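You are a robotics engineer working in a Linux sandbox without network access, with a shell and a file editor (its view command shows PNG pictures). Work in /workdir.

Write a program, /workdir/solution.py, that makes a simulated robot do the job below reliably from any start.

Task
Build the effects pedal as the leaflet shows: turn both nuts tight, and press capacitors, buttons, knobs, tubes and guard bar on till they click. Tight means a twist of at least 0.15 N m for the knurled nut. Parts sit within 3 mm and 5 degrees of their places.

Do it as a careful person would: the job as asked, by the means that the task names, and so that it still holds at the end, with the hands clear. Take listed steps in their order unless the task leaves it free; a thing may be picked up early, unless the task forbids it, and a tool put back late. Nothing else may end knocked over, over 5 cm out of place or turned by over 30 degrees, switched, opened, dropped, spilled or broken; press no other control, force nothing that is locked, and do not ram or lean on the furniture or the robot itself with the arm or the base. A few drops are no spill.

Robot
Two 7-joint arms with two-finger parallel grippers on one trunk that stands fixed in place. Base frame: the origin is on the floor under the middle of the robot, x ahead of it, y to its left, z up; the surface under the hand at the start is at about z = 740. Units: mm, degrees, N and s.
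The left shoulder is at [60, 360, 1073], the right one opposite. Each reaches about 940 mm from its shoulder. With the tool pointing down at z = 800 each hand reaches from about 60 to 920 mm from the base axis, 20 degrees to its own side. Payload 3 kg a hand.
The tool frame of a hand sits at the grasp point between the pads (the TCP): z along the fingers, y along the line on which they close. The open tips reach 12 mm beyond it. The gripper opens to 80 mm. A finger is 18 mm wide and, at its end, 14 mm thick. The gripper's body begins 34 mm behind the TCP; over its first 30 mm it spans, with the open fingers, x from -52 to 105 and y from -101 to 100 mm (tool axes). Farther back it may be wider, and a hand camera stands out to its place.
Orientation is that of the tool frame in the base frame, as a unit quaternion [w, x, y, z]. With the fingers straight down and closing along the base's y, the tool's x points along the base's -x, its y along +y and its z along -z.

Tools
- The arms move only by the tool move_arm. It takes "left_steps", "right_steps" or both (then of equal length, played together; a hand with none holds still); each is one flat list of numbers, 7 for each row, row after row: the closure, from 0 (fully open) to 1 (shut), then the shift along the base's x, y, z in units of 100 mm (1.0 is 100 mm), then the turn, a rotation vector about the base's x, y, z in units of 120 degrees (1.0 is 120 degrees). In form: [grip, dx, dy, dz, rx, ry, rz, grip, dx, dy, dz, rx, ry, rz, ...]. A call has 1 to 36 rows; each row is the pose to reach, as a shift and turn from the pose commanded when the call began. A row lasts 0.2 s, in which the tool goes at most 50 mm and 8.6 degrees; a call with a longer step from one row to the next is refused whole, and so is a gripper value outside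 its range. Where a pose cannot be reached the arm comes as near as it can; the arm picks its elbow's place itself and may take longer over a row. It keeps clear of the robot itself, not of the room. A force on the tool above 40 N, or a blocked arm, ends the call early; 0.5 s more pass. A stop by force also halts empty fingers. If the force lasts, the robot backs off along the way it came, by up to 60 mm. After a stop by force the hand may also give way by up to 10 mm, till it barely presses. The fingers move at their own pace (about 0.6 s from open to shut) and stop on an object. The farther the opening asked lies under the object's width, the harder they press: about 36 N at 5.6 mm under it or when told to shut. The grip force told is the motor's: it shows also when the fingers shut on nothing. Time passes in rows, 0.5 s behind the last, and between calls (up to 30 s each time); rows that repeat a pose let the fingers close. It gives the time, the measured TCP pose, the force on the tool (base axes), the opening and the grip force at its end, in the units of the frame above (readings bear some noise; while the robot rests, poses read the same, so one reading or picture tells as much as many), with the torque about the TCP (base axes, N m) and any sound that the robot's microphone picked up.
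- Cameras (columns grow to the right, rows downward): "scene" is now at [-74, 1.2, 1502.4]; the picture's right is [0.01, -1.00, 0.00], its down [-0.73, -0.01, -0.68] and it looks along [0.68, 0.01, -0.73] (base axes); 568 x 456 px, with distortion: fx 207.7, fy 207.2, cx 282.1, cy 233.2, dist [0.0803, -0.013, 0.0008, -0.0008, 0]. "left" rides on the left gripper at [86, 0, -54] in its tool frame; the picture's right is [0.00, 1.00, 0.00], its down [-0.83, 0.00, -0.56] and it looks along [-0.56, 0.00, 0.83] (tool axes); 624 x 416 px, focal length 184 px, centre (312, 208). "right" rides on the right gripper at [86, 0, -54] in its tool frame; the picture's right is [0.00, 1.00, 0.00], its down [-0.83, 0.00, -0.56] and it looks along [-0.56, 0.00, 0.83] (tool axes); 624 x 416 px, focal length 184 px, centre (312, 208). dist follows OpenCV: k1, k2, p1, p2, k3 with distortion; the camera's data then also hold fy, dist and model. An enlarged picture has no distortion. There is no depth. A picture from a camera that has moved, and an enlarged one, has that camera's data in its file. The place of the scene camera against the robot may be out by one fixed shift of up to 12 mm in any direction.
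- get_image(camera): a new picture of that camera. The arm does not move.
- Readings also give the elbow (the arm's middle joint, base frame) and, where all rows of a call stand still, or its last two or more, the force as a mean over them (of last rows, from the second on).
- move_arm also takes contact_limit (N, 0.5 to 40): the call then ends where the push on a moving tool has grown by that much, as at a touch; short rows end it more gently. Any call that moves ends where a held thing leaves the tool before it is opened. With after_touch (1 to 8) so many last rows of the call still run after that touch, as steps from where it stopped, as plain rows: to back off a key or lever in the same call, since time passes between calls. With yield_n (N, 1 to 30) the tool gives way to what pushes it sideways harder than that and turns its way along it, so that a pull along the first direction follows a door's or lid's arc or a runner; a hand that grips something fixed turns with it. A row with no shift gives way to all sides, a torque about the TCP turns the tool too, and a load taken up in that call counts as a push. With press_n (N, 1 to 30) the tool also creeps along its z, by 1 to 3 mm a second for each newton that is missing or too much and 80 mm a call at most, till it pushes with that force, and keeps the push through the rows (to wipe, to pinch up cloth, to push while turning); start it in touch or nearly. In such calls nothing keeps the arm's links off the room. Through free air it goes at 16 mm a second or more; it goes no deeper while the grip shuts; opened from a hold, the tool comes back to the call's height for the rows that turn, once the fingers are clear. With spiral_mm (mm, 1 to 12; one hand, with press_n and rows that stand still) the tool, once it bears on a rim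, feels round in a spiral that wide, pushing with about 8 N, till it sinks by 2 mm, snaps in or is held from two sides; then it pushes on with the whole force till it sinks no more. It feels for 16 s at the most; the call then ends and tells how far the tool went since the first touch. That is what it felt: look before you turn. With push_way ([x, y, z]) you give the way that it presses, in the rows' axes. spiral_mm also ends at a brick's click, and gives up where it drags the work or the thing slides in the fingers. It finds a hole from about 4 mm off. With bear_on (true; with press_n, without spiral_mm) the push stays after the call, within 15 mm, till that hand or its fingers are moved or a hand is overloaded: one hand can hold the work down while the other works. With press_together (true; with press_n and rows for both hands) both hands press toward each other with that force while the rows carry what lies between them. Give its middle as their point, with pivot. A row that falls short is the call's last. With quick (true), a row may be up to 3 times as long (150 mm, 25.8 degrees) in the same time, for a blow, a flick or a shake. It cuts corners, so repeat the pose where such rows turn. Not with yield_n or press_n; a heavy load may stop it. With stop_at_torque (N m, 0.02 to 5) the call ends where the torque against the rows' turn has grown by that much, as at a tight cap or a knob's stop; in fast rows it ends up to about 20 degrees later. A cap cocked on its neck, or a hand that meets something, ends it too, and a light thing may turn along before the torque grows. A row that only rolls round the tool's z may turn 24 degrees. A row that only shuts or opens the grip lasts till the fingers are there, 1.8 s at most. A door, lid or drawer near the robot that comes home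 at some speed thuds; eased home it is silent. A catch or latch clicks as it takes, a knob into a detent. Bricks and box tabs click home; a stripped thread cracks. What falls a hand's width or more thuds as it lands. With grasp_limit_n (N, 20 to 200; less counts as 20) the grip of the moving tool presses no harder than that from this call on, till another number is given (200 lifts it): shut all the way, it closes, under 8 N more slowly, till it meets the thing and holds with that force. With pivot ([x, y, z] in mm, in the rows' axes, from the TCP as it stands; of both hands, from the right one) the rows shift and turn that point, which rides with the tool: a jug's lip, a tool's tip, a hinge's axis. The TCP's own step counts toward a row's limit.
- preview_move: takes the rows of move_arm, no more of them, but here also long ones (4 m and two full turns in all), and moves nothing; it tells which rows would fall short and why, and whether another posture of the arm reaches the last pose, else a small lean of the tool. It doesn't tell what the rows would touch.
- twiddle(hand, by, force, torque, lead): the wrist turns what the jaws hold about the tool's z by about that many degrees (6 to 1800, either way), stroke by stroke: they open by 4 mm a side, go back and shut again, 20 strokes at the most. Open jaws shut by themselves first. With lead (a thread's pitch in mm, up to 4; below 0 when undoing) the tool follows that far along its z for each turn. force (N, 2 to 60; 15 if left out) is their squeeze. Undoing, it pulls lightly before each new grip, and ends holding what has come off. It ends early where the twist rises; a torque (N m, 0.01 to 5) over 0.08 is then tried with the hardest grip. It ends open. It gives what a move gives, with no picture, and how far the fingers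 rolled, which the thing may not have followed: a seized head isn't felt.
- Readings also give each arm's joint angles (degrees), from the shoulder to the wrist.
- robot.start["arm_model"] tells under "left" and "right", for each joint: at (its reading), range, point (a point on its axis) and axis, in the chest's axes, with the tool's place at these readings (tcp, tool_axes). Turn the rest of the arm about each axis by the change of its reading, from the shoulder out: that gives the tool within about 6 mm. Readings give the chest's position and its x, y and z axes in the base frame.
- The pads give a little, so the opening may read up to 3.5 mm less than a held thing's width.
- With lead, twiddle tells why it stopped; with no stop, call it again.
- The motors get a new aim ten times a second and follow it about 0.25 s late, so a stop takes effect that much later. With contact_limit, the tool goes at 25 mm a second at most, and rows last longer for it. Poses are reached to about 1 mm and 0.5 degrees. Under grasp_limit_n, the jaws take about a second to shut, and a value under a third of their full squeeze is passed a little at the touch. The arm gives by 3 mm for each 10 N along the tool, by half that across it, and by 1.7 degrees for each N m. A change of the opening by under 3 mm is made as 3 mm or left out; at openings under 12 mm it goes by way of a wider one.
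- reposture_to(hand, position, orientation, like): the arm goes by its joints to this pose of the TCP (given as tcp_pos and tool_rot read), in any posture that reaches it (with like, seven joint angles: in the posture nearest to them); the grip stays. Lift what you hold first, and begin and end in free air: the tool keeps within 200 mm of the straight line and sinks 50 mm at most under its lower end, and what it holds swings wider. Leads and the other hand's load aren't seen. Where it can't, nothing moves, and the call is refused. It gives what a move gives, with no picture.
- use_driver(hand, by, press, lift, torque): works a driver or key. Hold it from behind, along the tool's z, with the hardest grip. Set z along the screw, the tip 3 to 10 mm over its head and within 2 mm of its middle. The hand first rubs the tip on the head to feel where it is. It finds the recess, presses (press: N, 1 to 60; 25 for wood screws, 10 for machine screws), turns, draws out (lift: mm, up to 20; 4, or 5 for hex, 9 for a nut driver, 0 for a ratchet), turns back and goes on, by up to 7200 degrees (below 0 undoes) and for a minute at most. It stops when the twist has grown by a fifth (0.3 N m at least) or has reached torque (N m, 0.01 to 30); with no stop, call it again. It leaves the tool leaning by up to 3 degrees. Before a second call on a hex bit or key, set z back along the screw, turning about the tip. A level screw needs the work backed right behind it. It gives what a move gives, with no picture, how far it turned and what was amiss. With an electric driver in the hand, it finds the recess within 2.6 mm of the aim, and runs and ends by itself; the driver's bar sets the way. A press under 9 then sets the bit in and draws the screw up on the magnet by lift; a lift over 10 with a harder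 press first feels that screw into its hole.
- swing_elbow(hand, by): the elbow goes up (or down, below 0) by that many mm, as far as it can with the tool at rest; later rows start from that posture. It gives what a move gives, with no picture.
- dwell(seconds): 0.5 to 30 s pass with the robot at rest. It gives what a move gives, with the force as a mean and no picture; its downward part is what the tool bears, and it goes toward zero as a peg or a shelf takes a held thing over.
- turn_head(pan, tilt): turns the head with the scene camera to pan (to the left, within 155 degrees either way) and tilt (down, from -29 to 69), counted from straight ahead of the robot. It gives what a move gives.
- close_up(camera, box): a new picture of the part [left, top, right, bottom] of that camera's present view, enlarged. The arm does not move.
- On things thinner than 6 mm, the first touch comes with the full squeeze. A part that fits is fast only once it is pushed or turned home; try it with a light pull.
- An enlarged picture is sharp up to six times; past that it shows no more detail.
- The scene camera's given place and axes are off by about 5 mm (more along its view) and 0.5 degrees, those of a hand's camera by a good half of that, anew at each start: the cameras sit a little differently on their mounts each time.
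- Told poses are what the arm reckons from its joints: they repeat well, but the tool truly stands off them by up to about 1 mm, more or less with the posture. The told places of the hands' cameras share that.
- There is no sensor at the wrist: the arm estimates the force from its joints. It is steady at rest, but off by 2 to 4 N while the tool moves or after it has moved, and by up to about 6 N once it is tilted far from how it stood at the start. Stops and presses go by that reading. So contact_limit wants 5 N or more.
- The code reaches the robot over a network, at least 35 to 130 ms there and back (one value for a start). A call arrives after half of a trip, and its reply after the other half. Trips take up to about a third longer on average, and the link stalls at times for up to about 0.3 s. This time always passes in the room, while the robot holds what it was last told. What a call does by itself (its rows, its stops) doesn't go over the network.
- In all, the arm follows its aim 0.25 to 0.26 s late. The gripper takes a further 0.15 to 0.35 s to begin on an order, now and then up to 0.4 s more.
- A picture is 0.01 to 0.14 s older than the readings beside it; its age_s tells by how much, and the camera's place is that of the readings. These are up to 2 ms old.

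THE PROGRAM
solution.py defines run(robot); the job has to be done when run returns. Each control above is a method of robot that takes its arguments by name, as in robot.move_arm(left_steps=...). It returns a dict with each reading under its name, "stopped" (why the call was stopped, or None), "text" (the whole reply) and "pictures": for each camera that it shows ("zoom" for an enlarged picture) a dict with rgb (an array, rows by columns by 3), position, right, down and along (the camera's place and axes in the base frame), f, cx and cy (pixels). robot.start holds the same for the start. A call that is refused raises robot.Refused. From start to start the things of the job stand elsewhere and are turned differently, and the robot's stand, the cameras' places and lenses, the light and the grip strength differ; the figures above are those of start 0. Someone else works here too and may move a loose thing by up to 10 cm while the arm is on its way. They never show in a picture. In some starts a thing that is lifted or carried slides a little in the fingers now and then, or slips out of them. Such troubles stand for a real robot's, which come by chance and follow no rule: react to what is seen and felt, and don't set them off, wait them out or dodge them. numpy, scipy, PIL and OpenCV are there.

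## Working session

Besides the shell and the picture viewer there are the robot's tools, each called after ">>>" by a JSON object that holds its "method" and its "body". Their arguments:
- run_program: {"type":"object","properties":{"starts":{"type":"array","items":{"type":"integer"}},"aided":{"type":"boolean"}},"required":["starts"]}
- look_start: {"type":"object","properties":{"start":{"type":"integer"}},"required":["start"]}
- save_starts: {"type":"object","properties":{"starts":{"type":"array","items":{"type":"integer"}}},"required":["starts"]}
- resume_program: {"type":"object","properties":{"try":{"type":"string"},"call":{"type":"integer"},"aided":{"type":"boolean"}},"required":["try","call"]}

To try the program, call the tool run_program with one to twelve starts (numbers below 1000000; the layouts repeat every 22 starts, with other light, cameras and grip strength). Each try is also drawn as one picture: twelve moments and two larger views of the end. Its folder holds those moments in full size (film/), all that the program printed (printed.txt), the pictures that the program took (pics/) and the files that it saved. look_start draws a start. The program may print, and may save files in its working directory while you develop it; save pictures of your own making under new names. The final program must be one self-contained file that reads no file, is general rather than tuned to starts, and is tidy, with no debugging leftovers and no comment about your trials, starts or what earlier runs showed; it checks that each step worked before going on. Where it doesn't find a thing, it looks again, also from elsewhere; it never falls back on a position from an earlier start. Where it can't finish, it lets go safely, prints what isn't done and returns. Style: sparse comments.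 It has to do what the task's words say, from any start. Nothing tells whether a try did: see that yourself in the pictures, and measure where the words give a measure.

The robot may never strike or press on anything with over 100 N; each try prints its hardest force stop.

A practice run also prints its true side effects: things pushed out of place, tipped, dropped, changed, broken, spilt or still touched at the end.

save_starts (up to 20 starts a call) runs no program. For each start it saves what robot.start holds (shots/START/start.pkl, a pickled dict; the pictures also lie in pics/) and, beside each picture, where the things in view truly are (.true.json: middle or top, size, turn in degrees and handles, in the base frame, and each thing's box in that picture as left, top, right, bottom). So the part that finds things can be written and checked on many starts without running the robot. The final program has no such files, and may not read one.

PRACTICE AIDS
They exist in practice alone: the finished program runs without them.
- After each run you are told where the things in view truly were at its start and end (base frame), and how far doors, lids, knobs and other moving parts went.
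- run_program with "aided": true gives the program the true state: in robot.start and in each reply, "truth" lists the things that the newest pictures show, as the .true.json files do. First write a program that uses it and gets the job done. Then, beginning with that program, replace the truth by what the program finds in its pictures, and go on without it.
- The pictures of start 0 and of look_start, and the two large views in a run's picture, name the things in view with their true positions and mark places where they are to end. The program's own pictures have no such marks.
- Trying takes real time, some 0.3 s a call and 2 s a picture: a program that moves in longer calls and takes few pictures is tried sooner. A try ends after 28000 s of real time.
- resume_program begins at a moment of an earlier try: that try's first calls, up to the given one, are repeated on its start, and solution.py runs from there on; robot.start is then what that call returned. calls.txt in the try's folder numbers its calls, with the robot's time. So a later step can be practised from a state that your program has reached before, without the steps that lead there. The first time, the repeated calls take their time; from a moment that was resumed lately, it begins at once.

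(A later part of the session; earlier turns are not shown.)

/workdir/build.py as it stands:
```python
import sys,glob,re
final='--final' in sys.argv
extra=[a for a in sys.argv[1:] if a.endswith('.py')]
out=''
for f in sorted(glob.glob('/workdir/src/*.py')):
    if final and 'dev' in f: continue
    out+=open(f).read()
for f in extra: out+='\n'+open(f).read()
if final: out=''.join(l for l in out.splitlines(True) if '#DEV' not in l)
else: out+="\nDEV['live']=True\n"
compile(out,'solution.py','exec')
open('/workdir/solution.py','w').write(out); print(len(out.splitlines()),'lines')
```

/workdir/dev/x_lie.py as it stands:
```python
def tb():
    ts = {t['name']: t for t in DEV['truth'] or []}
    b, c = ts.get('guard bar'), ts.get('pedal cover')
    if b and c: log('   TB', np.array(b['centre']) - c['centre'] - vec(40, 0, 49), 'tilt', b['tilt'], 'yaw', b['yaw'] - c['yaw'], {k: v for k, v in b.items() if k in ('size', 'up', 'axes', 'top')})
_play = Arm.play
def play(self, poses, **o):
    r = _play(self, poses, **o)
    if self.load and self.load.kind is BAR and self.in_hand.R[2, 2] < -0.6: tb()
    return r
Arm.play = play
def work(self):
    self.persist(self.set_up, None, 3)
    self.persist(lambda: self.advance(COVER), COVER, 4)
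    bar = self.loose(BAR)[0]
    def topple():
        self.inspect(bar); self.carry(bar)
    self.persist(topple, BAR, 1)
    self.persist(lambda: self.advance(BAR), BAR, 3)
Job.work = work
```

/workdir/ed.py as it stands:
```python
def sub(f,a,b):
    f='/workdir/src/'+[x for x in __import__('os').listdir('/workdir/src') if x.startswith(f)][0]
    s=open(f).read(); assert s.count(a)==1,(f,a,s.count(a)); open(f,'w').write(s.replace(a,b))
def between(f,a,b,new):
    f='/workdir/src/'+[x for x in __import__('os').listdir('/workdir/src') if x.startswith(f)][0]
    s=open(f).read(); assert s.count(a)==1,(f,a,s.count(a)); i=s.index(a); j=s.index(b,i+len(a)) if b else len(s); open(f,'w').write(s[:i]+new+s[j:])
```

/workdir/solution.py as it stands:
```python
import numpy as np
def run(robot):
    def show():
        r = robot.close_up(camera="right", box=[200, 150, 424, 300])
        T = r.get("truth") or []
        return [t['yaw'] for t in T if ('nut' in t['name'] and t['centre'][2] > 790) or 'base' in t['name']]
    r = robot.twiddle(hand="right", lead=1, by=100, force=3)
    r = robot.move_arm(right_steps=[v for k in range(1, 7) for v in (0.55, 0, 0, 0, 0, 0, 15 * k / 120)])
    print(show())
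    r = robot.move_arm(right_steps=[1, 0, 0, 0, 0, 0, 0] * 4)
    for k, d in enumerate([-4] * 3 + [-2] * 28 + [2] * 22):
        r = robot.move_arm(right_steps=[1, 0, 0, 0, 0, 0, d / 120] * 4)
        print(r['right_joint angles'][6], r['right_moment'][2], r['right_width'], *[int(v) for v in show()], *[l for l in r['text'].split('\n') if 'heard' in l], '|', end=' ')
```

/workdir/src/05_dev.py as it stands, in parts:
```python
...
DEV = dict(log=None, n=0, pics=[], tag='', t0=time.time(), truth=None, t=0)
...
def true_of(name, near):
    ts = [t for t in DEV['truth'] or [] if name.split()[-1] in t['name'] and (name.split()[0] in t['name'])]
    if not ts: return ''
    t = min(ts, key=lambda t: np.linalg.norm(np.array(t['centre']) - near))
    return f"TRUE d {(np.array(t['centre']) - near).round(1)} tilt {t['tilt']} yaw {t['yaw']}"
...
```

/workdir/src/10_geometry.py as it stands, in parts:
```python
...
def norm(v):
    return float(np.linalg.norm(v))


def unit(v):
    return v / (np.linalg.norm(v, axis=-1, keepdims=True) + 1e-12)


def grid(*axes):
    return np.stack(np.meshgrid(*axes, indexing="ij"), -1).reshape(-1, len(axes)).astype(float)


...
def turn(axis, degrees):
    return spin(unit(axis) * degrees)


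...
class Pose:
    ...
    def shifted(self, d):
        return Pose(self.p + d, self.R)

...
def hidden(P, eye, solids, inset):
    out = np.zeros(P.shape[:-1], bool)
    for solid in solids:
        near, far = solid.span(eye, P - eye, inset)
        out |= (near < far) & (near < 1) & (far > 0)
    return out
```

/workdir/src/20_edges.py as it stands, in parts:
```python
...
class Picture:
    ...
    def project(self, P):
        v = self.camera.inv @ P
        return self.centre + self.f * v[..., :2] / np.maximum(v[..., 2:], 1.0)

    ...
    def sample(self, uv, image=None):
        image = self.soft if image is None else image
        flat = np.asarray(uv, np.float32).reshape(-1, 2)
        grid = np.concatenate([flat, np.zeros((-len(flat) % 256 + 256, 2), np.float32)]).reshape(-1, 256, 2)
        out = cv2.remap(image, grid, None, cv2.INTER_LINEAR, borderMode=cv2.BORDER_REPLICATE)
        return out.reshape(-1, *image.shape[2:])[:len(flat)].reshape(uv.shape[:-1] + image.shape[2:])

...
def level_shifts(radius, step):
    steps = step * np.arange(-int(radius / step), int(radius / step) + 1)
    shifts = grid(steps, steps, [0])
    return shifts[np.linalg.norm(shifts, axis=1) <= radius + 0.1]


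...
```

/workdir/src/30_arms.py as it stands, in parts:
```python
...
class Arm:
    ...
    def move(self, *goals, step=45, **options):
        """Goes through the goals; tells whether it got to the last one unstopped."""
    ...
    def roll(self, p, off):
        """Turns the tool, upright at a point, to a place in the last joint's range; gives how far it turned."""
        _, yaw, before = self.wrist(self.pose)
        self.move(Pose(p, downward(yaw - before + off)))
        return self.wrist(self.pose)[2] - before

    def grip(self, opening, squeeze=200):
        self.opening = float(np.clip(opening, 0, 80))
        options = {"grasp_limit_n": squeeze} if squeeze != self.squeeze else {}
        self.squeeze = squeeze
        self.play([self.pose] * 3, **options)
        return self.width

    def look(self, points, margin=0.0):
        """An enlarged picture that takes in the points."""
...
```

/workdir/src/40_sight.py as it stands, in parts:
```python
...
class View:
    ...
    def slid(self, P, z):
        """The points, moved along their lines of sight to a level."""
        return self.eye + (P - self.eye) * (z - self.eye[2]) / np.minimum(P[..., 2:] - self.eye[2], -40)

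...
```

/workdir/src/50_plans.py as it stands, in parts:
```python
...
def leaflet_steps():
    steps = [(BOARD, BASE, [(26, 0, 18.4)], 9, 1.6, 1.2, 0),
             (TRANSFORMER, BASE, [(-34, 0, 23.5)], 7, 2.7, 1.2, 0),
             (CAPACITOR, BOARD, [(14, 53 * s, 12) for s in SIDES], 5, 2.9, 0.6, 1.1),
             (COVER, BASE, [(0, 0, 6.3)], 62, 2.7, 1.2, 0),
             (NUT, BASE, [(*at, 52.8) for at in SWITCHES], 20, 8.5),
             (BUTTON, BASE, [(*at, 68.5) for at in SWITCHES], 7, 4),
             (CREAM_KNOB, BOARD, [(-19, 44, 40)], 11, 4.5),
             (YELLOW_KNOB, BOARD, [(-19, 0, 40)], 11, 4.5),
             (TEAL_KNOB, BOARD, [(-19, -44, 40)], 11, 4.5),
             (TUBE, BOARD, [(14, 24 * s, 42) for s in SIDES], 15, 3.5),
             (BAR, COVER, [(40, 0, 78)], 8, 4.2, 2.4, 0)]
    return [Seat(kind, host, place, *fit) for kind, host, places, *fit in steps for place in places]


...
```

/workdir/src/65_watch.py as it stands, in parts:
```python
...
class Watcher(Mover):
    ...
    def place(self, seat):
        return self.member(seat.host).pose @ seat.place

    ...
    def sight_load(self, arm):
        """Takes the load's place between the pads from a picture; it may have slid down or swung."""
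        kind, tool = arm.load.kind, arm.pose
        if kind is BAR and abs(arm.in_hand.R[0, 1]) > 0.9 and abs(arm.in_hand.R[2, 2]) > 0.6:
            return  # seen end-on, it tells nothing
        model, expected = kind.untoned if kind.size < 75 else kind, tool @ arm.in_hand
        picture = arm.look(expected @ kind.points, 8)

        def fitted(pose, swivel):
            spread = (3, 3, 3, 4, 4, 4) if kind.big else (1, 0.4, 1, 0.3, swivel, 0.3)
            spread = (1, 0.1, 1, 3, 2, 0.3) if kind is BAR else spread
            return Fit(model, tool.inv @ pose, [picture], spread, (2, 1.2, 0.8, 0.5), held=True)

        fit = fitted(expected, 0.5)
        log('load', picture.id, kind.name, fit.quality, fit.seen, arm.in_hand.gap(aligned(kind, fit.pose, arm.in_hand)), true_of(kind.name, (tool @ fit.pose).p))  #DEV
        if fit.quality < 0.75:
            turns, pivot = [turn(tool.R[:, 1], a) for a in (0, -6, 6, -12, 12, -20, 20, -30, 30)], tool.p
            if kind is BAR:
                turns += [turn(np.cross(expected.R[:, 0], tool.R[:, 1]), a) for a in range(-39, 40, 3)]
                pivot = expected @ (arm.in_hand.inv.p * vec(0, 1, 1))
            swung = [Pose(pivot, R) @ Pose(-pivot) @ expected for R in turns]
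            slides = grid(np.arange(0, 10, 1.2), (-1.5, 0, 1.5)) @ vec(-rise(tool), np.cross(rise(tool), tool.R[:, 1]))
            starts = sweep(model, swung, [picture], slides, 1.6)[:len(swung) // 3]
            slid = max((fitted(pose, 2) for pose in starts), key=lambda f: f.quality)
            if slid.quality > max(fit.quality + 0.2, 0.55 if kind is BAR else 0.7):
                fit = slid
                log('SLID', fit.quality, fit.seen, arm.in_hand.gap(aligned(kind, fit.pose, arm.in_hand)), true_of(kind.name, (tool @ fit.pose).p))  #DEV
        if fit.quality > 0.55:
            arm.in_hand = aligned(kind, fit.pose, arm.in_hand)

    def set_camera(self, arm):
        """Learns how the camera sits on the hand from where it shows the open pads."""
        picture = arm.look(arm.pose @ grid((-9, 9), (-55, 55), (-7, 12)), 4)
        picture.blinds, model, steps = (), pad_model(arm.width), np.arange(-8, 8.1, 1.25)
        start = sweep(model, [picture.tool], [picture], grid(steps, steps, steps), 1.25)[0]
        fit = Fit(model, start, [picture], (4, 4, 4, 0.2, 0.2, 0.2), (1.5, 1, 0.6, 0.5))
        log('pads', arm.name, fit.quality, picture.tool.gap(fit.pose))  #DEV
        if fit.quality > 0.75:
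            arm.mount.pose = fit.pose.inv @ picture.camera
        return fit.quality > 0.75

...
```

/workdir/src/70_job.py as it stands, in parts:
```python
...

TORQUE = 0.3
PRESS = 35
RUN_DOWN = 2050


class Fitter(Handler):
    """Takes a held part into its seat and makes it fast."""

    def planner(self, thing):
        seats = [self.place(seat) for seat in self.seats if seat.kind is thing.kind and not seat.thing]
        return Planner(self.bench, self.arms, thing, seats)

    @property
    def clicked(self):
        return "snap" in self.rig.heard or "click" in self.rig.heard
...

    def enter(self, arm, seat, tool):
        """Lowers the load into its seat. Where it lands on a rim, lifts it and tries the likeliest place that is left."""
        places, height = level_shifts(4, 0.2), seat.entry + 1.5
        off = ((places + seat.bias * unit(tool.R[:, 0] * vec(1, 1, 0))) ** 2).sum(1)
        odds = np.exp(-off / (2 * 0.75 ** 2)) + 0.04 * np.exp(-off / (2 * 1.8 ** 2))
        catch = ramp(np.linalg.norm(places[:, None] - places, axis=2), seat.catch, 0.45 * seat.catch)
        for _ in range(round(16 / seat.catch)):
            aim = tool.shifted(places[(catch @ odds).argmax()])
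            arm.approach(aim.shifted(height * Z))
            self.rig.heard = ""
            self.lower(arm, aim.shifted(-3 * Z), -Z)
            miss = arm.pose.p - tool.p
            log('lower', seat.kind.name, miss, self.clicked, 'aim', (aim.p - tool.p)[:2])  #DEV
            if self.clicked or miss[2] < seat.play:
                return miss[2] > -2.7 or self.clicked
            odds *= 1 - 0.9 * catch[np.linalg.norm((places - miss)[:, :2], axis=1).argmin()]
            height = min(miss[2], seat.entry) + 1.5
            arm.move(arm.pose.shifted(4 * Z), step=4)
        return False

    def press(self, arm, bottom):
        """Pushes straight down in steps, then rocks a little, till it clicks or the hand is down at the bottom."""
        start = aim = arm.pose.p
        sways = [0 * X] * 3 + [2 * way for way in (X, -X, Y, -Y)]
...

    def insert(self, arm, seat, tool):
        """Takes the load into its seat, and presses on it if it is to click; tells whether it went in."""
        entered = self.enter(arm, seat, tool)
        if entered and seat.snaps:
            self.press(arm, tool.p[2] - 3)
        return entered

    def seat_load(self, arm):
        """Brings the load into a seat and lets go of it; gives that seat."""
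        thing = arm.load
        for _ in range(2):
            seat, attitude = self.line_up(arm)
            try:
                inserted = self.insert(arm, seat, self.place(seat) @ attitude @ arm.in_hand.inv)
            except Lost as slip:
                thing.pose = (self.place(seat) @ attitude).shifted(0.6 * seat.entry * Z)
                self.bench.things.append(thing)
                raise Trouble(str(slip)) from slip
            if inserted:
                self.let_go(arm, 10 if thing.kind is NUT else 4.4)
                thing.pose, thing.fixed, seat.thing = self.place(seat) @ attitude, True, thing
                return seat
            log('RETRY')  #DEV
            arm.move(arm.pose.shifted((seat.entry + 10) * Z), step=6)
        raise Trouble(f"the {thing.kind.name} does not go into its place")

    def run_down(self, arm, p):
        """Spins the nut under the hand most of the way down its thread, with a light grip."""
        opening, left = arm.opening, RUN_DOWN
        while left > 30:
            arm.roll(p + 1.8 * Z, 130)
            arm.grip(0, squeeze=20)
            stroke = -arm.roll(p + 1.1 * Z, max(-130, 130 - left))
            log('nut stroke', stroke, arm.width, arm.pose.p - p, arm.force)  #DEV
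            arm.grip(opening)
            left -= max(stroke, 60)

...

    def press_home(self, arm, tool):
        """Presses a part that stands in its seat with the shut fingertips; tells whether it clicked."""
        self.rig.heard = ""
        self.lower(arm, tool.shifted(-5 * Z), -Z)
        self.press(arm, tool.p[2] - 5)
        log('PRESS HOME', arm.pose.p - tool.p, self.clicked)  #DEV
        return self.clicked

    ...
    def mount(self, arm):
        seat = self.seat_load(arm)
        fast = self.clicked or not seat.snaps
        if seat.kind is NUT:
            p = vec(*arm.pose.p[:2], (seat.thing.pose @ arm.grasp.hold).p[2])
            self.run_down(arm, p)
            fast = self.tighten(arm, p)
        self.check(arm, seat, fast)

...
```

```bash
cd /workdir; cat ed.py; cp -r src src_bak_027; cat > /tmp/e.py <<'EOF'
from ed import *
sub('70', '''TORQUE = 0.3
PRESS = 35
RUN_DOWN = 2050
''', '''PRESS = 35
LIGHT_GRIP, HARD_GRIP = 20, 35


def forced_apart(widths):
    return widths[-1] > min(widths) + 0.7


def wrung(widths):
    """Whether the pads have settled on a nut's flats and been forced off them again, or the pedal turns along."""
    passed = any(min(max(widths[:k + 1]), widths[-1]) > width + 0.5 for k, width in enumerate(widths))
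    return passed or len(widths) > 4 and np.ptp(widths[-5:]) < 0.15
''')
between('70', '    def run_down(self, arm, p):', '    def press_home(self', '''    def stroke(self, arm, p, squeeze, step, enough):
        """Turns the nut under the hand in steps, till the openings felt are enough; tells whether they were."""
        opening, span = arm.opening, min(130, 10 * step)
        arm.roll(p + 1.8 * Z, span)
        widths = [arm.grip(0, squeeze)]
        for off in range(span - step, -span - 1, -step):
            arm.roll(p + (1.8 - (span - off) / 360) * Z, off)
            widths.append(arm.width)
            if enough(widths):
                break
        arm.grip(opening)
        log('nut stroke', squeeze, widths, arm.pose.p - p, DEV.get('nut', lambda *a: '')(self, arm, p, step))  #DEV
        return enough(widths)

    def tighten(self, arm, p):
        """Spins the nut down with a light grip till it stops, then wrings it with a hard one; tells whether it is tight.
        The nut has eight flats, and it takes some 0.3 N m for them to force the pads apart under the hard grip."""
        seated = any(self.stroke(arm, p, LIGHT_GRIP, step, forced_apart) for step in [260] * 7 + [26] * 5)
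        return seated and self.stroke(arm, p, HARD_GRIP, 5, wrung)

''')
sub('70', '''            p = vec(*arm.pose.p[:2], (seat.thing.pose @ arm.grasp.hold).p[2])
            self.run_down(arm, p)
            fast = self.tighten(arm, p)
''', '''            fast = self.tighten(arm, vec(*arm.pose.p[:2], (seat.thing.pose @ arm.grasp.hold).p[2]))
''')

sub('65', '''            return  # seen end-on, it tells nothing
''', '''            return self.sight_collar(arm)
''')
sub('65', '''    def set_camera(self, arm):''', '''    def sight_collar(self, arm):
        """The bar hangs end-on to the camera; the collar of its near leg shows how far it has rolled and slid."""
        pose = arm.pose @ arm.in_hand
        eye = pose.inv @ (arm.pose @ EYE)
        centre, ring = vec(0, 58 * np.sign(eye[1]), -29), rim(1, 0, ANY, n=48)[:, 0]
        ring = ring[~hidden(centre + 4.9 * ring, eye, BAR.solids[:3], 0)]
        shifts = grid(np.arange(-10, 10.1, 0.25), np.arange(-6, 6.1, 0.25), [0])
        picture = arm.look(pose @ centre, 25)

        def grey(r):
            uv = picture.project(pose @ (centre + shifts[:, None] + r * ring))
            return picture.sample(uv, picture.greyness)[..., 0].mean(1) / 100

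        merit = (grey(4.4) + grey(5.1)) / 2 - (2 * grey(3.2) + grey(6.3)) / 3
        across, along, _ = shifts[merit.argmax()]
        log('collar', picture.id, merit.max(), across, along, true_of('guard bar', pose @ (-9 * Z)))  #DEV
        if merit.max() > 0.33:
            arm.in_hand = arm.in_hand @ Pose((0, along, 19), turn(Y, -np.degrees(across / 48))) @ Pose(-19 * Z)

    def set_camera(self, arm):''')

sub('70', '''    def enter(self, arm, seat, tool):
        """Lowers the load into its seat. Where it lands on a rim, lifts it and tries the likeliest place that is left."""
        places, height = level_shifts(4, 0.2), seat.entry + 1.5
        off = ((places + seat.bias * unit(tool.R[:, 0] * vec(1, 1, 0))) ** 2).sum(1)
''', '''    def enter(self, arm, seat, place):
        """Lowers the load into its seat. Where it lands on a rim, lifts it and tries the likeliest place that is left."""
        places, height = level_shifts(4, 0.2), seat.entry + 1.5
        off = ((places + seat.bias * unit(arm.pose.R[:, 0] * vec(1, 1, 0))) ** 2).sum(1)
''')
sub('70', '''            aim = tool.shifted(places[(catch @ odds).argmax()])
''', '''            tool = place @ arm.in_hand.inv
            aim = tool.shifted(places[(catch @ odds).argmax()])
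''')
sub('70', '''            arm.move(arm.pose.shifted(4 * Z), step=4)
        return False
''', '''            arm.move(arm.pose.shifted(4 * Z), step=4)
            if seat.kind is BAR:
                arm.move(tool.shifted((seat.entry + 12) * Z), step=8)
                self.sight_load(arm)
        return False
''')
sub('70', '''    def insert(self, arm, seat, tool):
        """Takes the load into its seat, and presses on it if it is to click; tells whether it went in."""
        entered = self.enter(arm, seat, tool)
        if entered and seat.snaps:
            self.press(arm, tool.p[2] - 3)
        return entered
''', '''    def insert(self, arm, seat, place):
        """Takes the load into its seat, and presses on it if it is to click; tells whether it went in."""
        entered = self.enter(arm, seat, place)
        if entered and seat.snaps:
            self.press(arm, (place @ arm.in_hand.inv).p[2] - 3)
        return entered
''')
sub('70', "self.insert(arm, seat, self.place(seat) @ attitude @ arm.in_hand.inv)", "self.insert(arm, seat, self.place(seat) @ attitude)")
sub('50', "for s in SIDES], 15, 3.5),", "for s in SIDES], 15, 5.2),")
sub('50', "8, 4.2, 2.4, 0)]", "8, 4.2, 1.6, -0.5)]")
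EOF
PYTHONPATH=/workdir python /tmp/e.py; python build.py; grep -ah "^lower guard" runs/02[0-3]_*/log.txt | sed 's/  */ /g' | cut -c16-70 | paste - - | head -40
```

```text
def sub(f,a,b):
    f='/workdir/src/'+[x for x in __import__('os').listdir('/workdir/src') if x.startswith(f)][0]
    s=open(f).read(); assert s.count(a)==1,(f,a,s.count(a)); open(f,'w').write(s.replace(a,b))
def between(f,a,b,new):
    f='/workdir/src/'+[x for x in __import__('os').listdir('/workdir/src') if x.startswith(f)][0]
    s=open(f).read(); assert s.count(a)==1,(f,a,s.count(a)); i=s.index(a); j=s.index(b,i+len(a)) if b else len(s); open(f,'w').write(s[:i]+new+s[j:])
2559 lines
 [0.7 0.4 2.5] False aim [0. 0.]	 [0.9 0.7 2.5] False aim [0. 0.]
 [ 0.6 -0. 2.4] False aim [0. 0.]	 [0.2 0.5 3.2] False aim [0. 0.]
 [0.3 0.3 2.8] False aim [0. 0.]	 [0.4 0.2 2.8] False aim [0. 0.]
 [0.1 0.5 3.2] False aim [0. 0.]	 [0.4 0.2 3.1] False aim [0. 0.]
 [0.3 0. 3.1] False aim [0. 0.]	 [0.3 0.7 2.7] False aim [0. 0.]
 [0.6 0.2 2.8] False aim [0. 0.]	 [0.5 0. 2.8] False aim [0. 0.]
 [0.6 0.3 3.3] False aim [0. 0.]	 [0.1 0.3 2.7] False aim [0. 0.]
 [0.9 0.3 3.3] False aim [0. 0.]	 [ 0.6 -0.2 7.6] False aim [0. 0.]
 [-0.2 0.3 7.7] False aim [-0.6 0.2]	 [-0.7 -1. 7.7] False aim [-1. -0.4]
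 [0.6 1.8 7.5] False aim [-0.2 1.8]	 [-0.3 0.9 2. ] False aim [-2. 1.]
 [ 0.8 -1.2 -2.7] False aim [0. 0.]	 [ 0.2 -0. 3.9] False aim [0. 0.]
 [1. 0.4 3.2] False aim [0. 0.]	 [1.1 0.1 3.1] False aim [0. 0.]
 [ 0.6 -0. 10.9] False aim [0. 0.]	 [-0.2 0.6 10.5] False aim [-0.6 0. ]
 [ 0.8 -1.8 10.3] False aim [-0.6 -1. ]	 [-0.4 -0.6 4.6] False aim [-1.6 -0.4]
 [-1.5 0.4 4.4] False aim [-2. 0.6]	 [2.3 1.8 3.7] False aim [1.6 1.6]
 [0.4 0.2 2.8] False aim [0. 0.]	 [0.2 0.3 3. ] False aim [0. 0.]
 [0.5 0. 3.5] False aim [0. 0.]	 [ 0.2 -0. 2.7] False aim [0. 0.]
 [0.5 0.1 2.8] False aim [0. 0.]	 [0.4 0.3 2.9] False aim [0. 0.]
 [-0.2 -0.7 9.2] False aim [0. 0.]	 [0.5 0.5 8.8] False aim [0.2 0.6]
 [0.6 0.8 8.7] False aim [-0.8 0.8]	 [-1.7 0.8 7.1] False aim [-1.8 0.4]
 [ 2. -1.8 8.1] False aim [ 1.2 -1.6]	 [ 0.1 -1.7 2.9] False aim [-1.2 -1.8]
 [0.3 0.7 8.8] False aim [0. 0.]	 [ 0.3 -0.4 8.6] False aim [-0.2 -0.6]
 [-0.8 -0.1 8.5] False aim [-1.2 -0.2]	 [ 2.7 -1. 8.5] False aim [ 1.8 -0.6]
 [0.7 2.3 8.1] False aim [0. 2.]	 [-0.2 -1.8 8.2] False aim [-0.6 -2.2]
 [-2.2 1. 2.9] False aim [-2.2 0.8]	 [-0.3 0.2 6.9] False aim [0. 0.]
 [0.7 0.2 6.9] False aim [ 0.4 -0.2]	 [-0.3 -0.5 7. ] False aim [-0.8 -1. ]
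 [-0.5 2.1 7.1] False aim [-1.4 1.4]	 [-0.6 -1.9 7. ] False aim [-1.4 -1.4]
 [-2.2 0. 7. ] False aim [-2.4 0.2]	 [ 3.1 -1.3 6.7] False aim [ 2.2 -0.8]
 [0.6 0.1 6.8] False aim [0. 0.]	 [ 0.3 -0.4 6.9] False aim [-0.6 0. ]
 [-0.4 0.3 1.7] False aim [-1. 0.4]	 [-0.2 -0.5 8.2] False aim [0. 0.]
 [0.5 0.3 8.3] False aim [0.2 0.6]	 [-0.9 1.4 2.2] False aim [-0.8 1. ]
 [ 0.1 -0.4 3.7] False aim [0. 0.]	 [ 0.4 -0.1 3.2] False aim [0. 0.]
```

```bash
cd /workdir; cat > /tmp/e.py <<'EOF'
from ed import *
sub('50', "8, 4.2, 1.6, -0.5)]", "8, 4.2, 1.6, 0.5)]")
EOF
PYTHONPATH=/workdir python /tmp/e.py; cat >> src/05_dev.py <<'EOF'
def nut_yaw(job, arm, p, step):
    if step == 260 or not DEV['truth']: return ''
    arm.look(p, 20)
    return 'YAW', [t['yaw'] for t in DEV['truth'] if 'base' in t['name'] or 'nut' in t['name'] and np.linalg.norm(np.array(t['centre']) - p) < 25]
DEV['nut'] = nut_yaw
EOF
sed -e 's/    bar = self.loose(BAR)\[0\]/    log("GRIP", [(a.grip(0), a.reading("grip_force"), a.grip(80)) for a in self.arms])\n    self.persist(lambda: self.advance(NUT), NUT, 8)\n&/' dev/x_lie.py > dev/x_lie2.py; tail -12 dev/x_lie2.py; python build.py dev/x_lie2.py
```

```text
Arm.play = play
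def work(self):
    self.persist(self.set_up, None, 3)
    self.persist(lambda: self.advance(COVER), COVER, 4)
    log("GRIP", [(a.grip(0), a.reading("grip_force"), a.grip(80)) for a in self.arms])
    self.persist(lambda: self.advance(NUT), NUT, 8)
    bar = self.loose(BAR)[0]
    def topple():
        self.inspect(bar); self.carry(bar)
    self.persist(topple, BAR, 1)
    self.persist(lambda: self.advance(BAR), BAR, 3)
Job.work = work
2586 lines
```

>>> {"method": "run_program", "body": {"starts": [10,14,2,5,36,40], "aided": true}}

```text
start 10: the program ran to its end; ended at 448 s after 227 calls; force stops 10, the hardest at 50 N; side effects: fuzz cover is still touched; fuzz nut0 is still touched; picture: runs/028_start10/film.png
truly, at the start (base frame, mm): circuit board middle [606.0, 185.0, 770.0], turned -63.0 degrees; transformer middle [756.0, 224.0, 761.0], turned -105.0 degrees; pedal cover middle [822.0, 339.0, 772.0], turned -176.0 degrees; blue capacitor middle [658.0, 90.0, 756.0], turned -4.0 degrees; blue capacitor middle [892.0, -90.0, 756.0], turned -31.0 degrees; knurled nut middle [729.0, -54.0, 754.0], turned 161.0 degrees; knurled nut middle [567.0, 51.0, 754.0], turned 19.0 degrees; foot button middle [627.0, -41.0, 756.0], turned 35.0 degrees; foot button middle [622.0, 72.0, 756.0], turned -178.0 degrees; cream knob middle [863.0, 155.0, 757.0], turned 161.0 degrees; yellow knob middle [809.0, -102.0, 757.0], turned 172.0 degrees; teal knob middle [546.0, -109.0, 749.0], turned -75.0 degrees; amplifier tube middle [580.0, -22.0, 759.0], turned 110.0 degrees; amplifier tube middle [659.0, -150.0, 759.0], turned -170.0 degrees; guard bar middle [840.0, -140.0, 783.0], turned -90.0 degrees; pedal base middle [755.0, 90.0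, 783.0], turned -90.0 degrees
truly, at the end (base frame, mm): circuit board middle [606.0, 186.0, 770.0], turned -63.0 degrees; transformer middle [756.0, 225.0, 761.0], turned -105.0 degrees; pedal cover middle [702.0, 47.0, 787.0], turned -124.0 degrees; blue capacitor middle [656.0, 96.0, 756.0], turned 174.0 degrees; blue capacitor middle [892.0, -90.0, 756.0], turned -31.0 degrees; knurled nut middle [641.0, 22.0, 805.0], turned 113.0 degrees; knurled nut middle [567.0, 52.0, 754.0], turned 19.0 degrees; foot button middle [627.0, -40.0, 756.0], turned 35.0 degrees; foot button middle [622.0, 73.0, 756.0], turned -178.0 degrees; cream knob middle [863.0, 156.0, 757.0], turned 161.0 degrees; yellow knob middle [809.0, -101.0, 757.0], turned 172.0 degrees; teal knob middle [546.0, -109.0, 749.0], turned -75.0 degrees; amplifier tube middle [581.0, -22.0, 759.0], turned 110.0 degrees; amplifier tube middle [659.0, -149.0, 759.0], turned -170.0 degrees; guard bar middle [840.0, -139.0, 783.0], turned -90.0 degrees; pedal base middle [701.0, 46.0, 792.0], turned -124.0 degrees
Stopped: too many troubles
Not done: circuit board, transformer, capacitor, capacitor, nut, nut, button, button, cream knob, yellow knob, teal knob, tube, tube, guard bar

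start 14: the program ran to its end; ended at 813 s after 379 calls; force stops 8, the hardest at 51 N; side effects: fuzz nut1 is still touched; picture: runs/028_start14/film.png
truly, at the start (base frame, mm): circuit board middle [500.0, 235.0, 778.0], turned -90.0 degrees; transformer middle [426.0, 60.0, 761.0], turned 135.0 degrees; pedal cover middle [640.0, 235.0, 772.0], turned -90.0 degrees; blue capacitor middle [557.0, 128.0, 756.0], turned 40.0 degrees; blue capacitor middle [639.0, -190.0, 756.0], turned 91.0 degrees; knurled nut middle [457.0, 120.0, 754.0], turned -40.0 degrees; knurled nut middle [704.0, -94.0, 754.0], turned 100.0 degrees; foot button middle [428.0, -43.0, 756.0], turned 3.0 degrees; foot button middle [703.0, -8.0, 756.0], turned -161.0 degrees; cream knob middle [731.0, -226.0, 757.0], turned 178.0 degrees; yellow knob middle [416.0, -233.0, 757.0], turned -129.0 degrees; teal knob middle [732.0, 129.0, 757.0], turned -60.0 degrees; amplifier tube middle [591.0, -241.0, 759.0], turned 3.0 degrees; amplifier tube middle [498.0, -247.0, 759.0], turned 88.0 degrees; guard bar middle [690.0, -240.0, 783.0], turned -90.0 degrees; pedal base middle [605.0, -10.0, 783.0], turned -90.0 degrees
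truly, at the end (base frame, mm): circuit board middle [500.0, 235.0, 778.0], turned -90.0 degrees; transformer middle [426.0, 60.0, 761.0], turned 135.0 degrees; pedal cover middle [552.0, -21.0, 778.0], turned -176.0 degrees; blue capacitor middle [557.0, 128.0, 756.0], turned 40.0 degrees; blue capacitor middle [639.0, -190.0, 756.0], turned 91.0 degrees; knurled nut middle [601.0, 19.0, 802.0], turned -142.0 degrees; knurled nut middle [497.0, 11.0, 802.0], turned -22.0 degrees; foot button middle [428.0, -43.0, 756.0], turned 3.0 degrees; foot button middle [720.0, -23.0, 756.0], turned -143.0 degrees; cream knob middle [731.0, -226.0, 757.0], turned 178.0 degrees; yellow knob middle [416.0, -233.0, 757.0], turned -129.0 degrees; teal knob middle [732.0, 129.0, 757.0], turned -60.0 degrees; amplifier tube middle [592.0, -241.0, 759.0], turned 3.0 degrees; amplifier tube middle [498.0, -247.0, 759.0], turned 88.0 degrees; guard bar middle [690.0, -240.0, 783.0], turned -90.0 degrees; pedal base middle [552.0, -21.0, 783.0], turned -176.0 degrees
Stopped: too many troubles
Not done: circuit board, transformer, capacitor, capacitor, nut, button, button, cream knob, yellow knob, teal knob, tube, tube, guard bar

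start 2: the program ran to its end; ended at 834 s after 396 calls; force stops 0; side effects: none; picture: runs/028_start2/film.png
truly, at the start (base frame, mm): circuit board middle [470.0, 158.0, 777.0], turned 146.0 degrees; transformer middle [602.0, 65.0, 761.0], turned -80.0 degrees; pedal cover middle [640.0, 185.0, 772.0], turned -90.0 degrees; blue capacitor middle [643.0, -300.0, 756.0], turned -68.0 degrees; blue capacitor middle [730.0, 77.0, 756.0], turned 22.0 degrees; knurled nut middle [569.0, -246.0, 754.0], turned -115.0 degrees; knurled nut middle [575.0, -301.0, 754.0], turned 31.0 degrees; foot button middle [444.0, -123.0, 756.0], turned -98.0 degrees; foot button middle [404.0, -173.0, 752.0], turned -9.0 degrees; cream knob middle [735.0, -142.0, 757.0], turned 66.0 degrees; yellow knob middle [436.0, -256.0, 757.0], turned 78.0 degrees; teal knob middle [659.0, -178.0, 757.0], turned 74.0 degrees; amplifier tube middle [456.0, -29.0, 759.0], turned -164.0 degrees; amplifier tube middle [705.0, -62.0, 759.0], turned 136.0 degrees; guard bar middle [690.0, -290.0, 783.0], turned -90.0 degrees; pedal base middle [605.0, -60.0, 783.0], turned -90.0 degrees
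truly, at the end (base frame, mm): circuit board middle [470.0, 159.0, 777.0], turned 146.0 degrees; transformer middle [602.0, 65.0, 761.0], turned -80.0 degrees; pedal cover middle [604.0, -60.0, 778.0], turned -93.0 degrees; blue capacitor middle [643.0, -300.0, 756.0], turned -68.0 degrees; blue capacitor middle [731.0, 77.0, 756.0], turned 22.0 degrees; knurled nut middle [565.0, -111.0, 802.0], turned -113.0 degrees; knurled nut middle [570.0, -7.0, 802.0], turned 36.0 degrees; foot button middle [444.0, -123.0, 756.0], turned -98.0 degrees; foot button middle [404.0, -173.0, 752.0], turned -9.0 degrees; cream knob middle [735.0, -142.0, 757.0], turned 66.0 degrees; yellow knob middle [436.0, -256.0, 757.0], turned 78.0 degrees; teal knob middle [659.0, -178.0, 757.0], turned 74.0 degrees; amplifier tube middle [457.0, -29.0, 759.0], turned -164.0 degrees; amplifier tube middle [705.0, -62.0, 759.0], turned 136.0 degrees; guard bar middle [644.0, -62.0, 827.0], turned -93.0 degrees; blue plug middle [871.0, -547.0, 746.0], turned 90.0 degrees
Not done: circuit board, transformer, capacitor, capacitor, button, button, cream knob, yellow knob, teal knob, tube, tube

start 5: the program ran to its end; ended at 718 s after 335 calls; force stops 0; side effects: none; picture: runs/028_start5/film.png
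truly, at the start (base frame, mm): circuit board middle [600.0, 235.0, 778.0], turned -90.0 degrees; transformer middle [767.0, -130.0, 761.0], turned -2.0 degrees; pedal cover middle [740.0, 235.0, 772.0], turned -90.0 degrees; blue capacitor middle [550.0, 26.0, 756.0], turned -59.0 degrees; blue capacitor middle [579.0, 135.0, 756.0], turned -45.0 degrees; knurled nut middle [686.0, 123.0, 754.0], turned -165.0 degrees; knurled nut middle [592.0, -75.0, 754.0], turned -61.0 degrees; foot button middle [835.0, -65.0, 756.0], turned -71.0 degrees; foot button middle [525.0, -80.0, 756.0], turned -178.0 degrees; cream knob middle [625.0, -202.0, 757.0], turned 141.0 degrees; yellow knob middle [755.0, -262.0, 757.0], turned -70.0 degrees; teal knob middle [816.0, 52.0, 757.0], turned -85.0 degrees; amplifier tube middle [581.0, -121.0, 759.0], turned -93.0 degrees; amplifier tube middle [683.0, -174.0, 759.0], turned -43.0 degrees; guard bar middle [790.0, -240.0, 783.0], turned -90.0 degrees; pedal base middle [705.0, -10.0, 783.0], turned -90.0 degrees
truly, at the end (base frame, mm): circuit board middle [600.0, 235.0, 778.0], turned -90.0 degrees; transformer middle [768.0, -130.0, 761.0], turned -2.0 degrees; pedal cover middle [694.0, -11.0, 778.0], turned -103.0 degrees; blue capacitor middle [550.0, 26.0, 756.0], turned -59.0 degrees; blue capacitor middle [579.0, 136.0, 756.0], turned -45.0 degrees; knurled nut middle [671.0, 47.0, 802.0], turned 144.0 degrees; knurled nut middle [647.0, -54.0, 802.0], turned 17.0 degrees; foot button middle [836.0, -65.0, 756.0], turned -71.0 degrees; foot button middle [526.0, -80.0, 756.0], turned -178.0 degrees; cream knob middle [626.0, -202.0, 757.0], turned 141.0 degrees; yellow knob middle [756.0, -262.0, 757.0], turned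 -70.0 degrees; teal knob middle [817.0, 52.0, 757.0], turned -85.0 degrees; amplifier tube middle [582.0, -121.0, 759.0], turned -93.0 degrees; amplifier tube middle [684.0, -173.0, 759.0], turned -43.0 degrees; guard bar middle [733.0, -20.0, 827.0], turned -103.0 degrees
Not done: circuit board, transformer, capacitor, capacitor, button, button, cream knob, yellow knob, teal knob, tube, tube

start 36: the program ran to its end; ended at 507 s after 263 calls; force stops 10, the hardest at 48 N; side effects: fuzz button0 on the floor; fuzz nut0 is still touched; picture: runs/028_start36/film.png
truly, at the start (base frame, mm): circuit board middle [500.0, 235.0, 778.0], turned -90.0 degrees; transformer middle [426.0, 60.0, 761.0], turned 135.0 degrees; pedal cover middle [640.0, 235.0, 772.0], turned -90.0 degrees; blue capacitor middle [557.0, 128.0, 756.0], turned 40.0 degrees; blue capacitor middle [639.0, -190.0, 756.0], turned 91.0 degrees; knurled nut middle [457.0, 120.0, 754.0], turned -40.0 degrees; knurled nut middle [704.0, -94.0, 754.0], turned 100.0 degrees; foot button middle [428.0, -43.0, 756.0], turned 3.0 degrees; foot button middle [703.0, -8.0, 756.0], turned -161.0 degrees; cream knob middle [731.0, -226.0, 757.0], turned 178.0 degrees; yellow knob middle [416.0, -233.0, 757.0], turned -129.0 degrees; teal knob middle [732.0, 129.0, 757.0], turned -60.0 degrees; amplifier tube middle [591.0, -241.0, 759.0], turned 3.0 degrees; amplifier tube middle [498.0, -247.0, 759.0], turned 88.0 degrees; guard bar middle [690.0, -240.0, 783.0], turned -90.0 degrees; pedal base middle [605.0, -10.0, 783.0], turned -90.0 degrees
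truly, at the end (base frame, mm): circuit board middle [499.0, 235.0, 778.0], turned -90.0 degrees; transformer middle [425.0, 60.0, 761.0], turned 135.0 degrees; pedal cover middle [444.0, -40.0, 777.0], turned 179.0 degrees; blue capacitor middle [556.0, 128.0, 756.0], turned 40.0 degrees; blue capacitor middle [638.0, -190.0, 756.0], turned 91.0 degrees; knurled nut middle [496.0, -4.0, 802.0], turned -148.0 degrees; knurled nut middle [703.0, -94.0, 754.0], turned 100.0 degrees; foot button middle [342.0, -167.0, 11.0], turned -119.0 degrees; foot button middle [702.0, -8.0, 756.0], turned -161.0 degrees; cream knob middle [730.0, -226.0, 757.0], turned 178.0 degrees; yellow knob middle [415.0, -233.0, 757.0], turned -129.0 degrees; teal knob middle [731.0, 129.0, 757.0], turned -60.0 degrees; amplifier tube middle [591.0, -241.0, 759.0], turned 3.0 degrees; amplifier tube middle [497.0, -247.0, 759.0], turned 88.0 degrees; guard bar middle [689.0, -240.0, 783.0], turned -90.0 degrees; pedal base middle [444.0, -39.0, 781.0], turned 179.0 degrees
Stopped: too many troubles
Not done: circuit board, transformer, capacitor, capacitor, nut, nut, button, button, cream knob, yellow knob, teal knob, tube, tube, guard bar

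start 40: the program ran to its end; ended at 736 s after 339 calls; force stops 0; side effects: none; picture: runs/028_start40/film.png
truly, at the start (base frame, mm): circuit board middle [655.0, 117.0, 770.0], turned 4.0 degrees; transformer middle [552.0, 262.0, 757.0], turned 80.0 degrees; pedal cover middle [833.0, 261.0, 772.0], turned 97.0 degrees; blue capacitor middle [547.0, -179.0, 747.0], turned 165.0 degrees; blue capacitor middle [619.0, -165.0, 756.0], turned 80.0 degrees; knurled nut middle [577.0, -267.0, 754.0], turned -92.0 degrees; knurled nut middle [775.0, -124.0, 754.0], turned 26.0 degrees; foot button middle [793.0, -220.0, 756.0], turned -166.0 degrees; foot button middle [696.0, -188.0, 756.0], turned 77.0 degrees; cream knob middle [764.0, -180.0, 757.0], turned 167.0 degrees; yellow knob middle [791.0, -280.0, 757.0], turned -94.0 degrees; teal knob middle [843.0, -149.0, 757.0], turned -120.0 degrees; amplifier tube middle [623.0, -38.0, 759.0], turned 168.0 degrees; amplifier tube middle [600.0, -92.0, 759.0], turned 167.0 degrees; guard bar middle [840.0, -240.0, 783.0], turned -90.0 degrees; pedal base middle [755.0, -10.0, 783.0], turned -90.0 degrees
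truly, at the end (base frame, mm): circuit board middle [656.0, 117.0, 770.0], turned 4.0 degrees; transformer middle [551.0, 262.0, 757.0], turned 82.0 degrees; pedal cover middle [751.0, -12.0, 778.0], turned -96.0 degrees; blue capacitor middle [547.0, -179.0, 747.0], turned 165.0 degrees; blue capacitor middle [620.0, -165.0, 756.0], turned 80.0 degrees; knurled nut middle [709.0, -59.0, 802.0], turned -104.0 degrees; knurled nut middle [721.0, 44.0, 802.0], turned -27.0 degrees; foot button middle [794.0, -220.0, 756.0], turned -166.0 degrees; foot button middle [697.0, -188.0, 756.0], turned 77.0 degrees; cream knob middle [765.0, -180.0, 757.0], turned 167.0 degrees; yellow knob middle [792.0, -280.0, 757.0], turned -94.0 degrees; teal knob middle [844.0, -149.0, 757.0], turned -120.0 degrees; amplifier tube middle [624.0, -37.0, 759.0], turned 168.0 degrees; amplifier tube middle [601.0, -91.0, 759.0], turned 167.0 degrees; guard bar middle [790.0, -16.0, 827.0], turned -96.0 degrees
Not done: circuit board, transformer, capacitor, capacitor, button, button, cream knob, yellow knob, teal knob, tube, tube
```

```bash
cd /workdir; for s in 10 14 36 2 5 40; do echo "== $s"; grep -a "GRIP\|nut stroke\|^lower nut\|DONE nut\|TROUBLE" runs/028_start$s/log.txt | sed 's/  */ /g; s/nut stroke//; s/, / /g' | awk '/YAW|GRIP|DONE|lower|TROUBLE/{print; next}{printf "%s ", $2 $3}' | cut -c1-330 | head -14; done
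```

```text
== 10
GRIP [(0.0 32.8 80.0) (0.0 32.5 79.8)]
lower nut [-0.2 0.5 6.2] False aim [0.2 0.6]
[23.523.5] [22.921.8] [22.622.0] [22.922.6] [23.223.2] [23.222.9] [21.821.8]  20 [22.3 22.3 22.3 22.3 22.3 22.3 22.3 22.3 22.3 22.0 22.0] [ 0.2 -0.1 0.3] ('YAW' [-116.0 -90.0])
 20 [22.9 22.9 22.9 22.9 22.0 22.3 22.3 22.9] [ 0.1 -0.1 1.3] ('YAW' [154.0 -90.0])
 35 [21.5 21.5 21.8 22.0 22.6 22.6 22.6 22.9 22.6 22.3 21.8 21.2 21.5 21.5 21.5 21.8] [-0.3 -0.6 2. ] ('YAW' [124.0 -111.0])
NOT DONE nut TRUE d [0.3 1.4 0.1] tilt 0 yaw 124.0 t 384.6
TROUBLE the nut does not sit in its place
TROUBLE the pedal is not where it was
TROUBLE the right hand met something on its way
TROUBLE the right hand met something on its way
TROUBLE the right arm did not get to its place
TROUBLE the right arm did not get to its place
TROUBLE the right arm did not get to its place
TROUBLE the right arm did not get to its place
== 14
TROUBLE the cover slipped out of the left hand
GRIP [(0.0 30.4 79.9) (0.0 29.5 79.9)]
lower nut [-0.5 -0.4 5.7] False aim [ 0.2 -0.6]
[23.423.0] [23.422.0] [22.722.0] [22.722.7] [23.423.4] [23.022.0] [22.721.6]  20 [22.3 21.6 21.6 21.6 21.6 21.6 21.6 21.6 21.6 21.6 21.6] [ 0.3 -0.1 0.3] ('YAW' [40.0 -90.0])
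 20 [22.3 21.6 21.6 22.0 23.0] [0.1 0. 2.1] ('YAW' [-46.0 -90.0])
 35 [21.6 21.6 21.6 22.0 22.3 22.7 22.7 22.7 22.3 22.0 21.6 21.2 21.6 22.0] [-0.9 -1. 1.7] ('YAW' [-62.0 -96.0])
DONE nut TRUE d [ 0.5 1.5 -0.2] tilt 0 yaw -62.0 t 428.6
TROUBLE the nut seems to have moved
TROUBLE the nut is not where it was seen
lower nut [0.1 1.2 5.9] False aim [0.2 0.6]
[23.423.4] [22.722.0] [22.722.0] [22.722.0] [22.722.0] [22.722.0] [22.321.6]  20 [22.7 21.6 21.6 21.6 21.6 21.6 21.6 21.6 21.6 21.6 21.6] [ 0.5 -0.7 1.1] ('YAW' [104.0 -96.0])
 20 [22.3 22.3 22.7 22.0 22.7 22.3 22.0 23.0] [ 0.2 -0.5 -0.2] ('YAW' [65.0 -96.0])
 35 [22.0 22.0 22.3 22.7 22.7 22.7 22.7 22.3 21.6 21.2 21.2 21.2 21.6 21.6 21.6 21.6 21.6] [ 0.1 -1.1 1. ] ('YAW' [28.0 -126.0])
NOT DONE nut TRUE d [ 0.4 0.5 -0.5] tilt 0 yaw 28.0 t 760.5
== 36
TROUBLE the cover slipped out of the left hand
GRIP [(0.0 23.3 79.6) (0.0 22.8 79.9)]
lower nut [ 0.3 -0.7 5.8] False aim [ 0.2 -0.6]
[23.423.0] [23.423.4] [22.722.0] [22.722.7] [23.423.4] [23.422.3] [22.022.0]  20 [22.7 22.7 22.7 22.7 21.6 21.6 21.6 21.6 21.6 21.6 21.6] [-0.3 -0.2 0.8] ('YAW' [41.0 -90.0])
 20 [22.3 21.6 21.6 21.6 23.0] [ 0.4 -0.4 1.5] ('YAW' [-47.0 -90.0])
 35 [21.2 21.6 21.6 22.3 22.7 22.7 22.7 22.7 22.3 22.0 21.2 21.2 21.6 21.6 21.6 21.6 21.6] [-0.3 -0.7 2.9] ('YAW' [-81.0 -116.0])
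NOT DONE nut TRUE d [-0. 2.3 -0.4] tilt 0 yaw -81.0 t 435.6
TROUBLE the nut does not sit in its place
TROUBLE the pedal is not where it was
TROUBLE the right arm did not get to its place
TROUBLE the right arm did not get to its place
TROUBLE the right arm did not get to its place
TROUBLE the right arm did not get to its place
TROUBLE the right arm did not get to its place
== 2
GRIP [(0.0 34.3 80.0) (0.0 34.1 80.0)]
lower nut [-0. 1. 6.4] False aim [0.2 0.6]
[22.621.8] [23.021.8] [22.621.8] [22.621.8] [22.621.8] [22.621.8] [22.221.4]  20 [22.6 22.6 22.6 21.4 21.4 21.4 21.4 21.4 21.4 21.4 21.4] [-0.3 1.2 1.1] ('YAW' [-81.0 -91.0])
 20 [22.6 23.0 21.8 23.0] [0.6 0.1 1.8] ('YAW' [-104.0 -90.0])
 35 [22.6 22.6 22.2 21.8 21.4 21.4 21.4 21.8 22.2] [ 1.3 -0.7 1.8] ('YAW' [-111.0 -91.0])
DONE nut TRUE d [-0.6 0.4 -0.8] tilt 0 yaw -111.0 t 346.6
TROUBLE the nut seems to have moved
TROUBLE the nut is not where it was seen
lower nut [0.7 0.5 6.9] False aim [0.2 0.6]
[21.821.8] [23.022.6] [23.423.0] [23.423.0] [21.821.8] [22.621.8] [22.621.4]  20 [22.6 22.6 21.4 21.4 21.4 21.4 21.4 21.4 21.4 21.4 21.4] [-0.1 -1.1 0.9] ('YAW' [108.0 -90.0])
 20 [22.6 21.4 21.8 23.0] [0.5 0.2 1.6] ('YAW' [45.0 -91.0])
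 35 [22.6 22.6 21.8 21.4 21.4 21.4 21.8 22.2] [-0.3 -0.5 0.1] ('YAW' [36.0 -93.0])
DONE nut TRUE d [-0.1 0.3 -0.8] tilt 0 yaw 36.0 t 631.2
TROUBLE the guard bar slipped out of the right hand
== 5
GRIP [(0.0 24.0 79.9) (0.0 21.7 79.9)]
lower nut [ 0.2 -0.5 6.1] False aim [ 0.2 -0.6]
[21.821.8] [22.922.1] [22.921.8] [22.922.7] [23.223.2] [23.222.0] [22.521.8]  20 [22.7 22.7 22.5 21.6 21.6 21.6 21.6 21.6 21.6 21.6 21.6] [1. 1.8 0.6] ('YAW' [-134.0 -92.0])
 20 [22.7 22.7 22.5 22.7 22.5 22.3 22.9 21.6 23.0] [ 0.4 -0.4 1.4] ('YAW' [164.0 -92.0])
 35 [22.7 22.5 21.8 21.4 21.2 21.4 21.4 21.6 21.8] [-0.2 -0.6 2.2] ('YAW' [146.0 -102.0])
DONE nut TRUE d [ 0.2 -1.2 0.1] tilt 0 yaw 146.0 t 358.5
lower nut [-0.1 0.5 6.2] False aim [0.2 0.6]
[23.022.0] [22.922.0] [22.921.8] [22.921.8] [22.921.8] [22.921.8] [22.922.9]  20 [23.0 23.0 23.0 23.0 23.0 23.0 23.0 23.0 23.0 23.0 23.0] [ 0.6 -1. 1.2] ('YAW' [73.0 -102.0])
 20 [22.9 22.9 21.6 22.9] [-1.2 1.5 1.1] ('YAW' [26.0 -103.0])
 35 [22.7 22.9 22.9 22.7 22.1 21.8 21.2 21.4 21.4 22.0] [ 0.7 -0.8 0.8] ('YAW' [17.0 -103.0])
DONE nut TRUE d [ 0.3 -1.2 0. ] tilt 0 yaw 17.0 t 607.4
== 40
GRIP [(0.0 27.4 79.6) (0.0 24.2 79.9)]
lower nut [0.1 0.8 6.2] False aim [0.2 0.6]
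[22.821.8] [22.821.9] [22.821.8] [22.821.8] [22.821.8] [22.822.8] [23.323.3]  20 [22.8 21.4 21.4 21.4 21.4 21.4 21.4 21.4 21.4 21.4 21.4] [ 0.4 -0.5 1.1] ('YAW' [-39.0 -90.0])
 20 [22.3 22.3 23.0 21.4 23.0] [-0.1 1.5 -0.1] ('YAW' [-89.0 -90.0])
 35 [21.8 21.2 21.2 21.4 21.8] [-0.1 0. 0.8] ('YAW' [-98.0 -91.0])
DONE nut TRUE d [-0. 1. -0.7] tilt 0 yaw -98.0 t 359.5
lower nut [0.5 0.9 6.8] False aim [0.2 0.6]
[22.821.9] [22.821.8] [22.822.4] [23.123.1] [23.123.0] [21.821.8] [22.821.8]  20 [22.6 22.4 22.4 21.6 21.6 21.6 21.6 21.6 21.6 21.6 21.6] [-0.1 1.3 1.5] ('YAW' [60.0 -91.0])
 20 [22.6 22.4 22.4 23.0 21.6 23.0] [-1.2 0.9 1.2] ('YAW' [-13.0 -91.0])
 35 [22.8 22.8 22.8 22.4 21.9 21.4 21.2 21.4 21.4 21.6 22.1] [0. 0.2 1.7] ('YAW' [-27.0 -96.0])
DONE nut TRUE d [-0.5 0.3 -0.7] tilt 0 yaw -27.0 t 613.8
```

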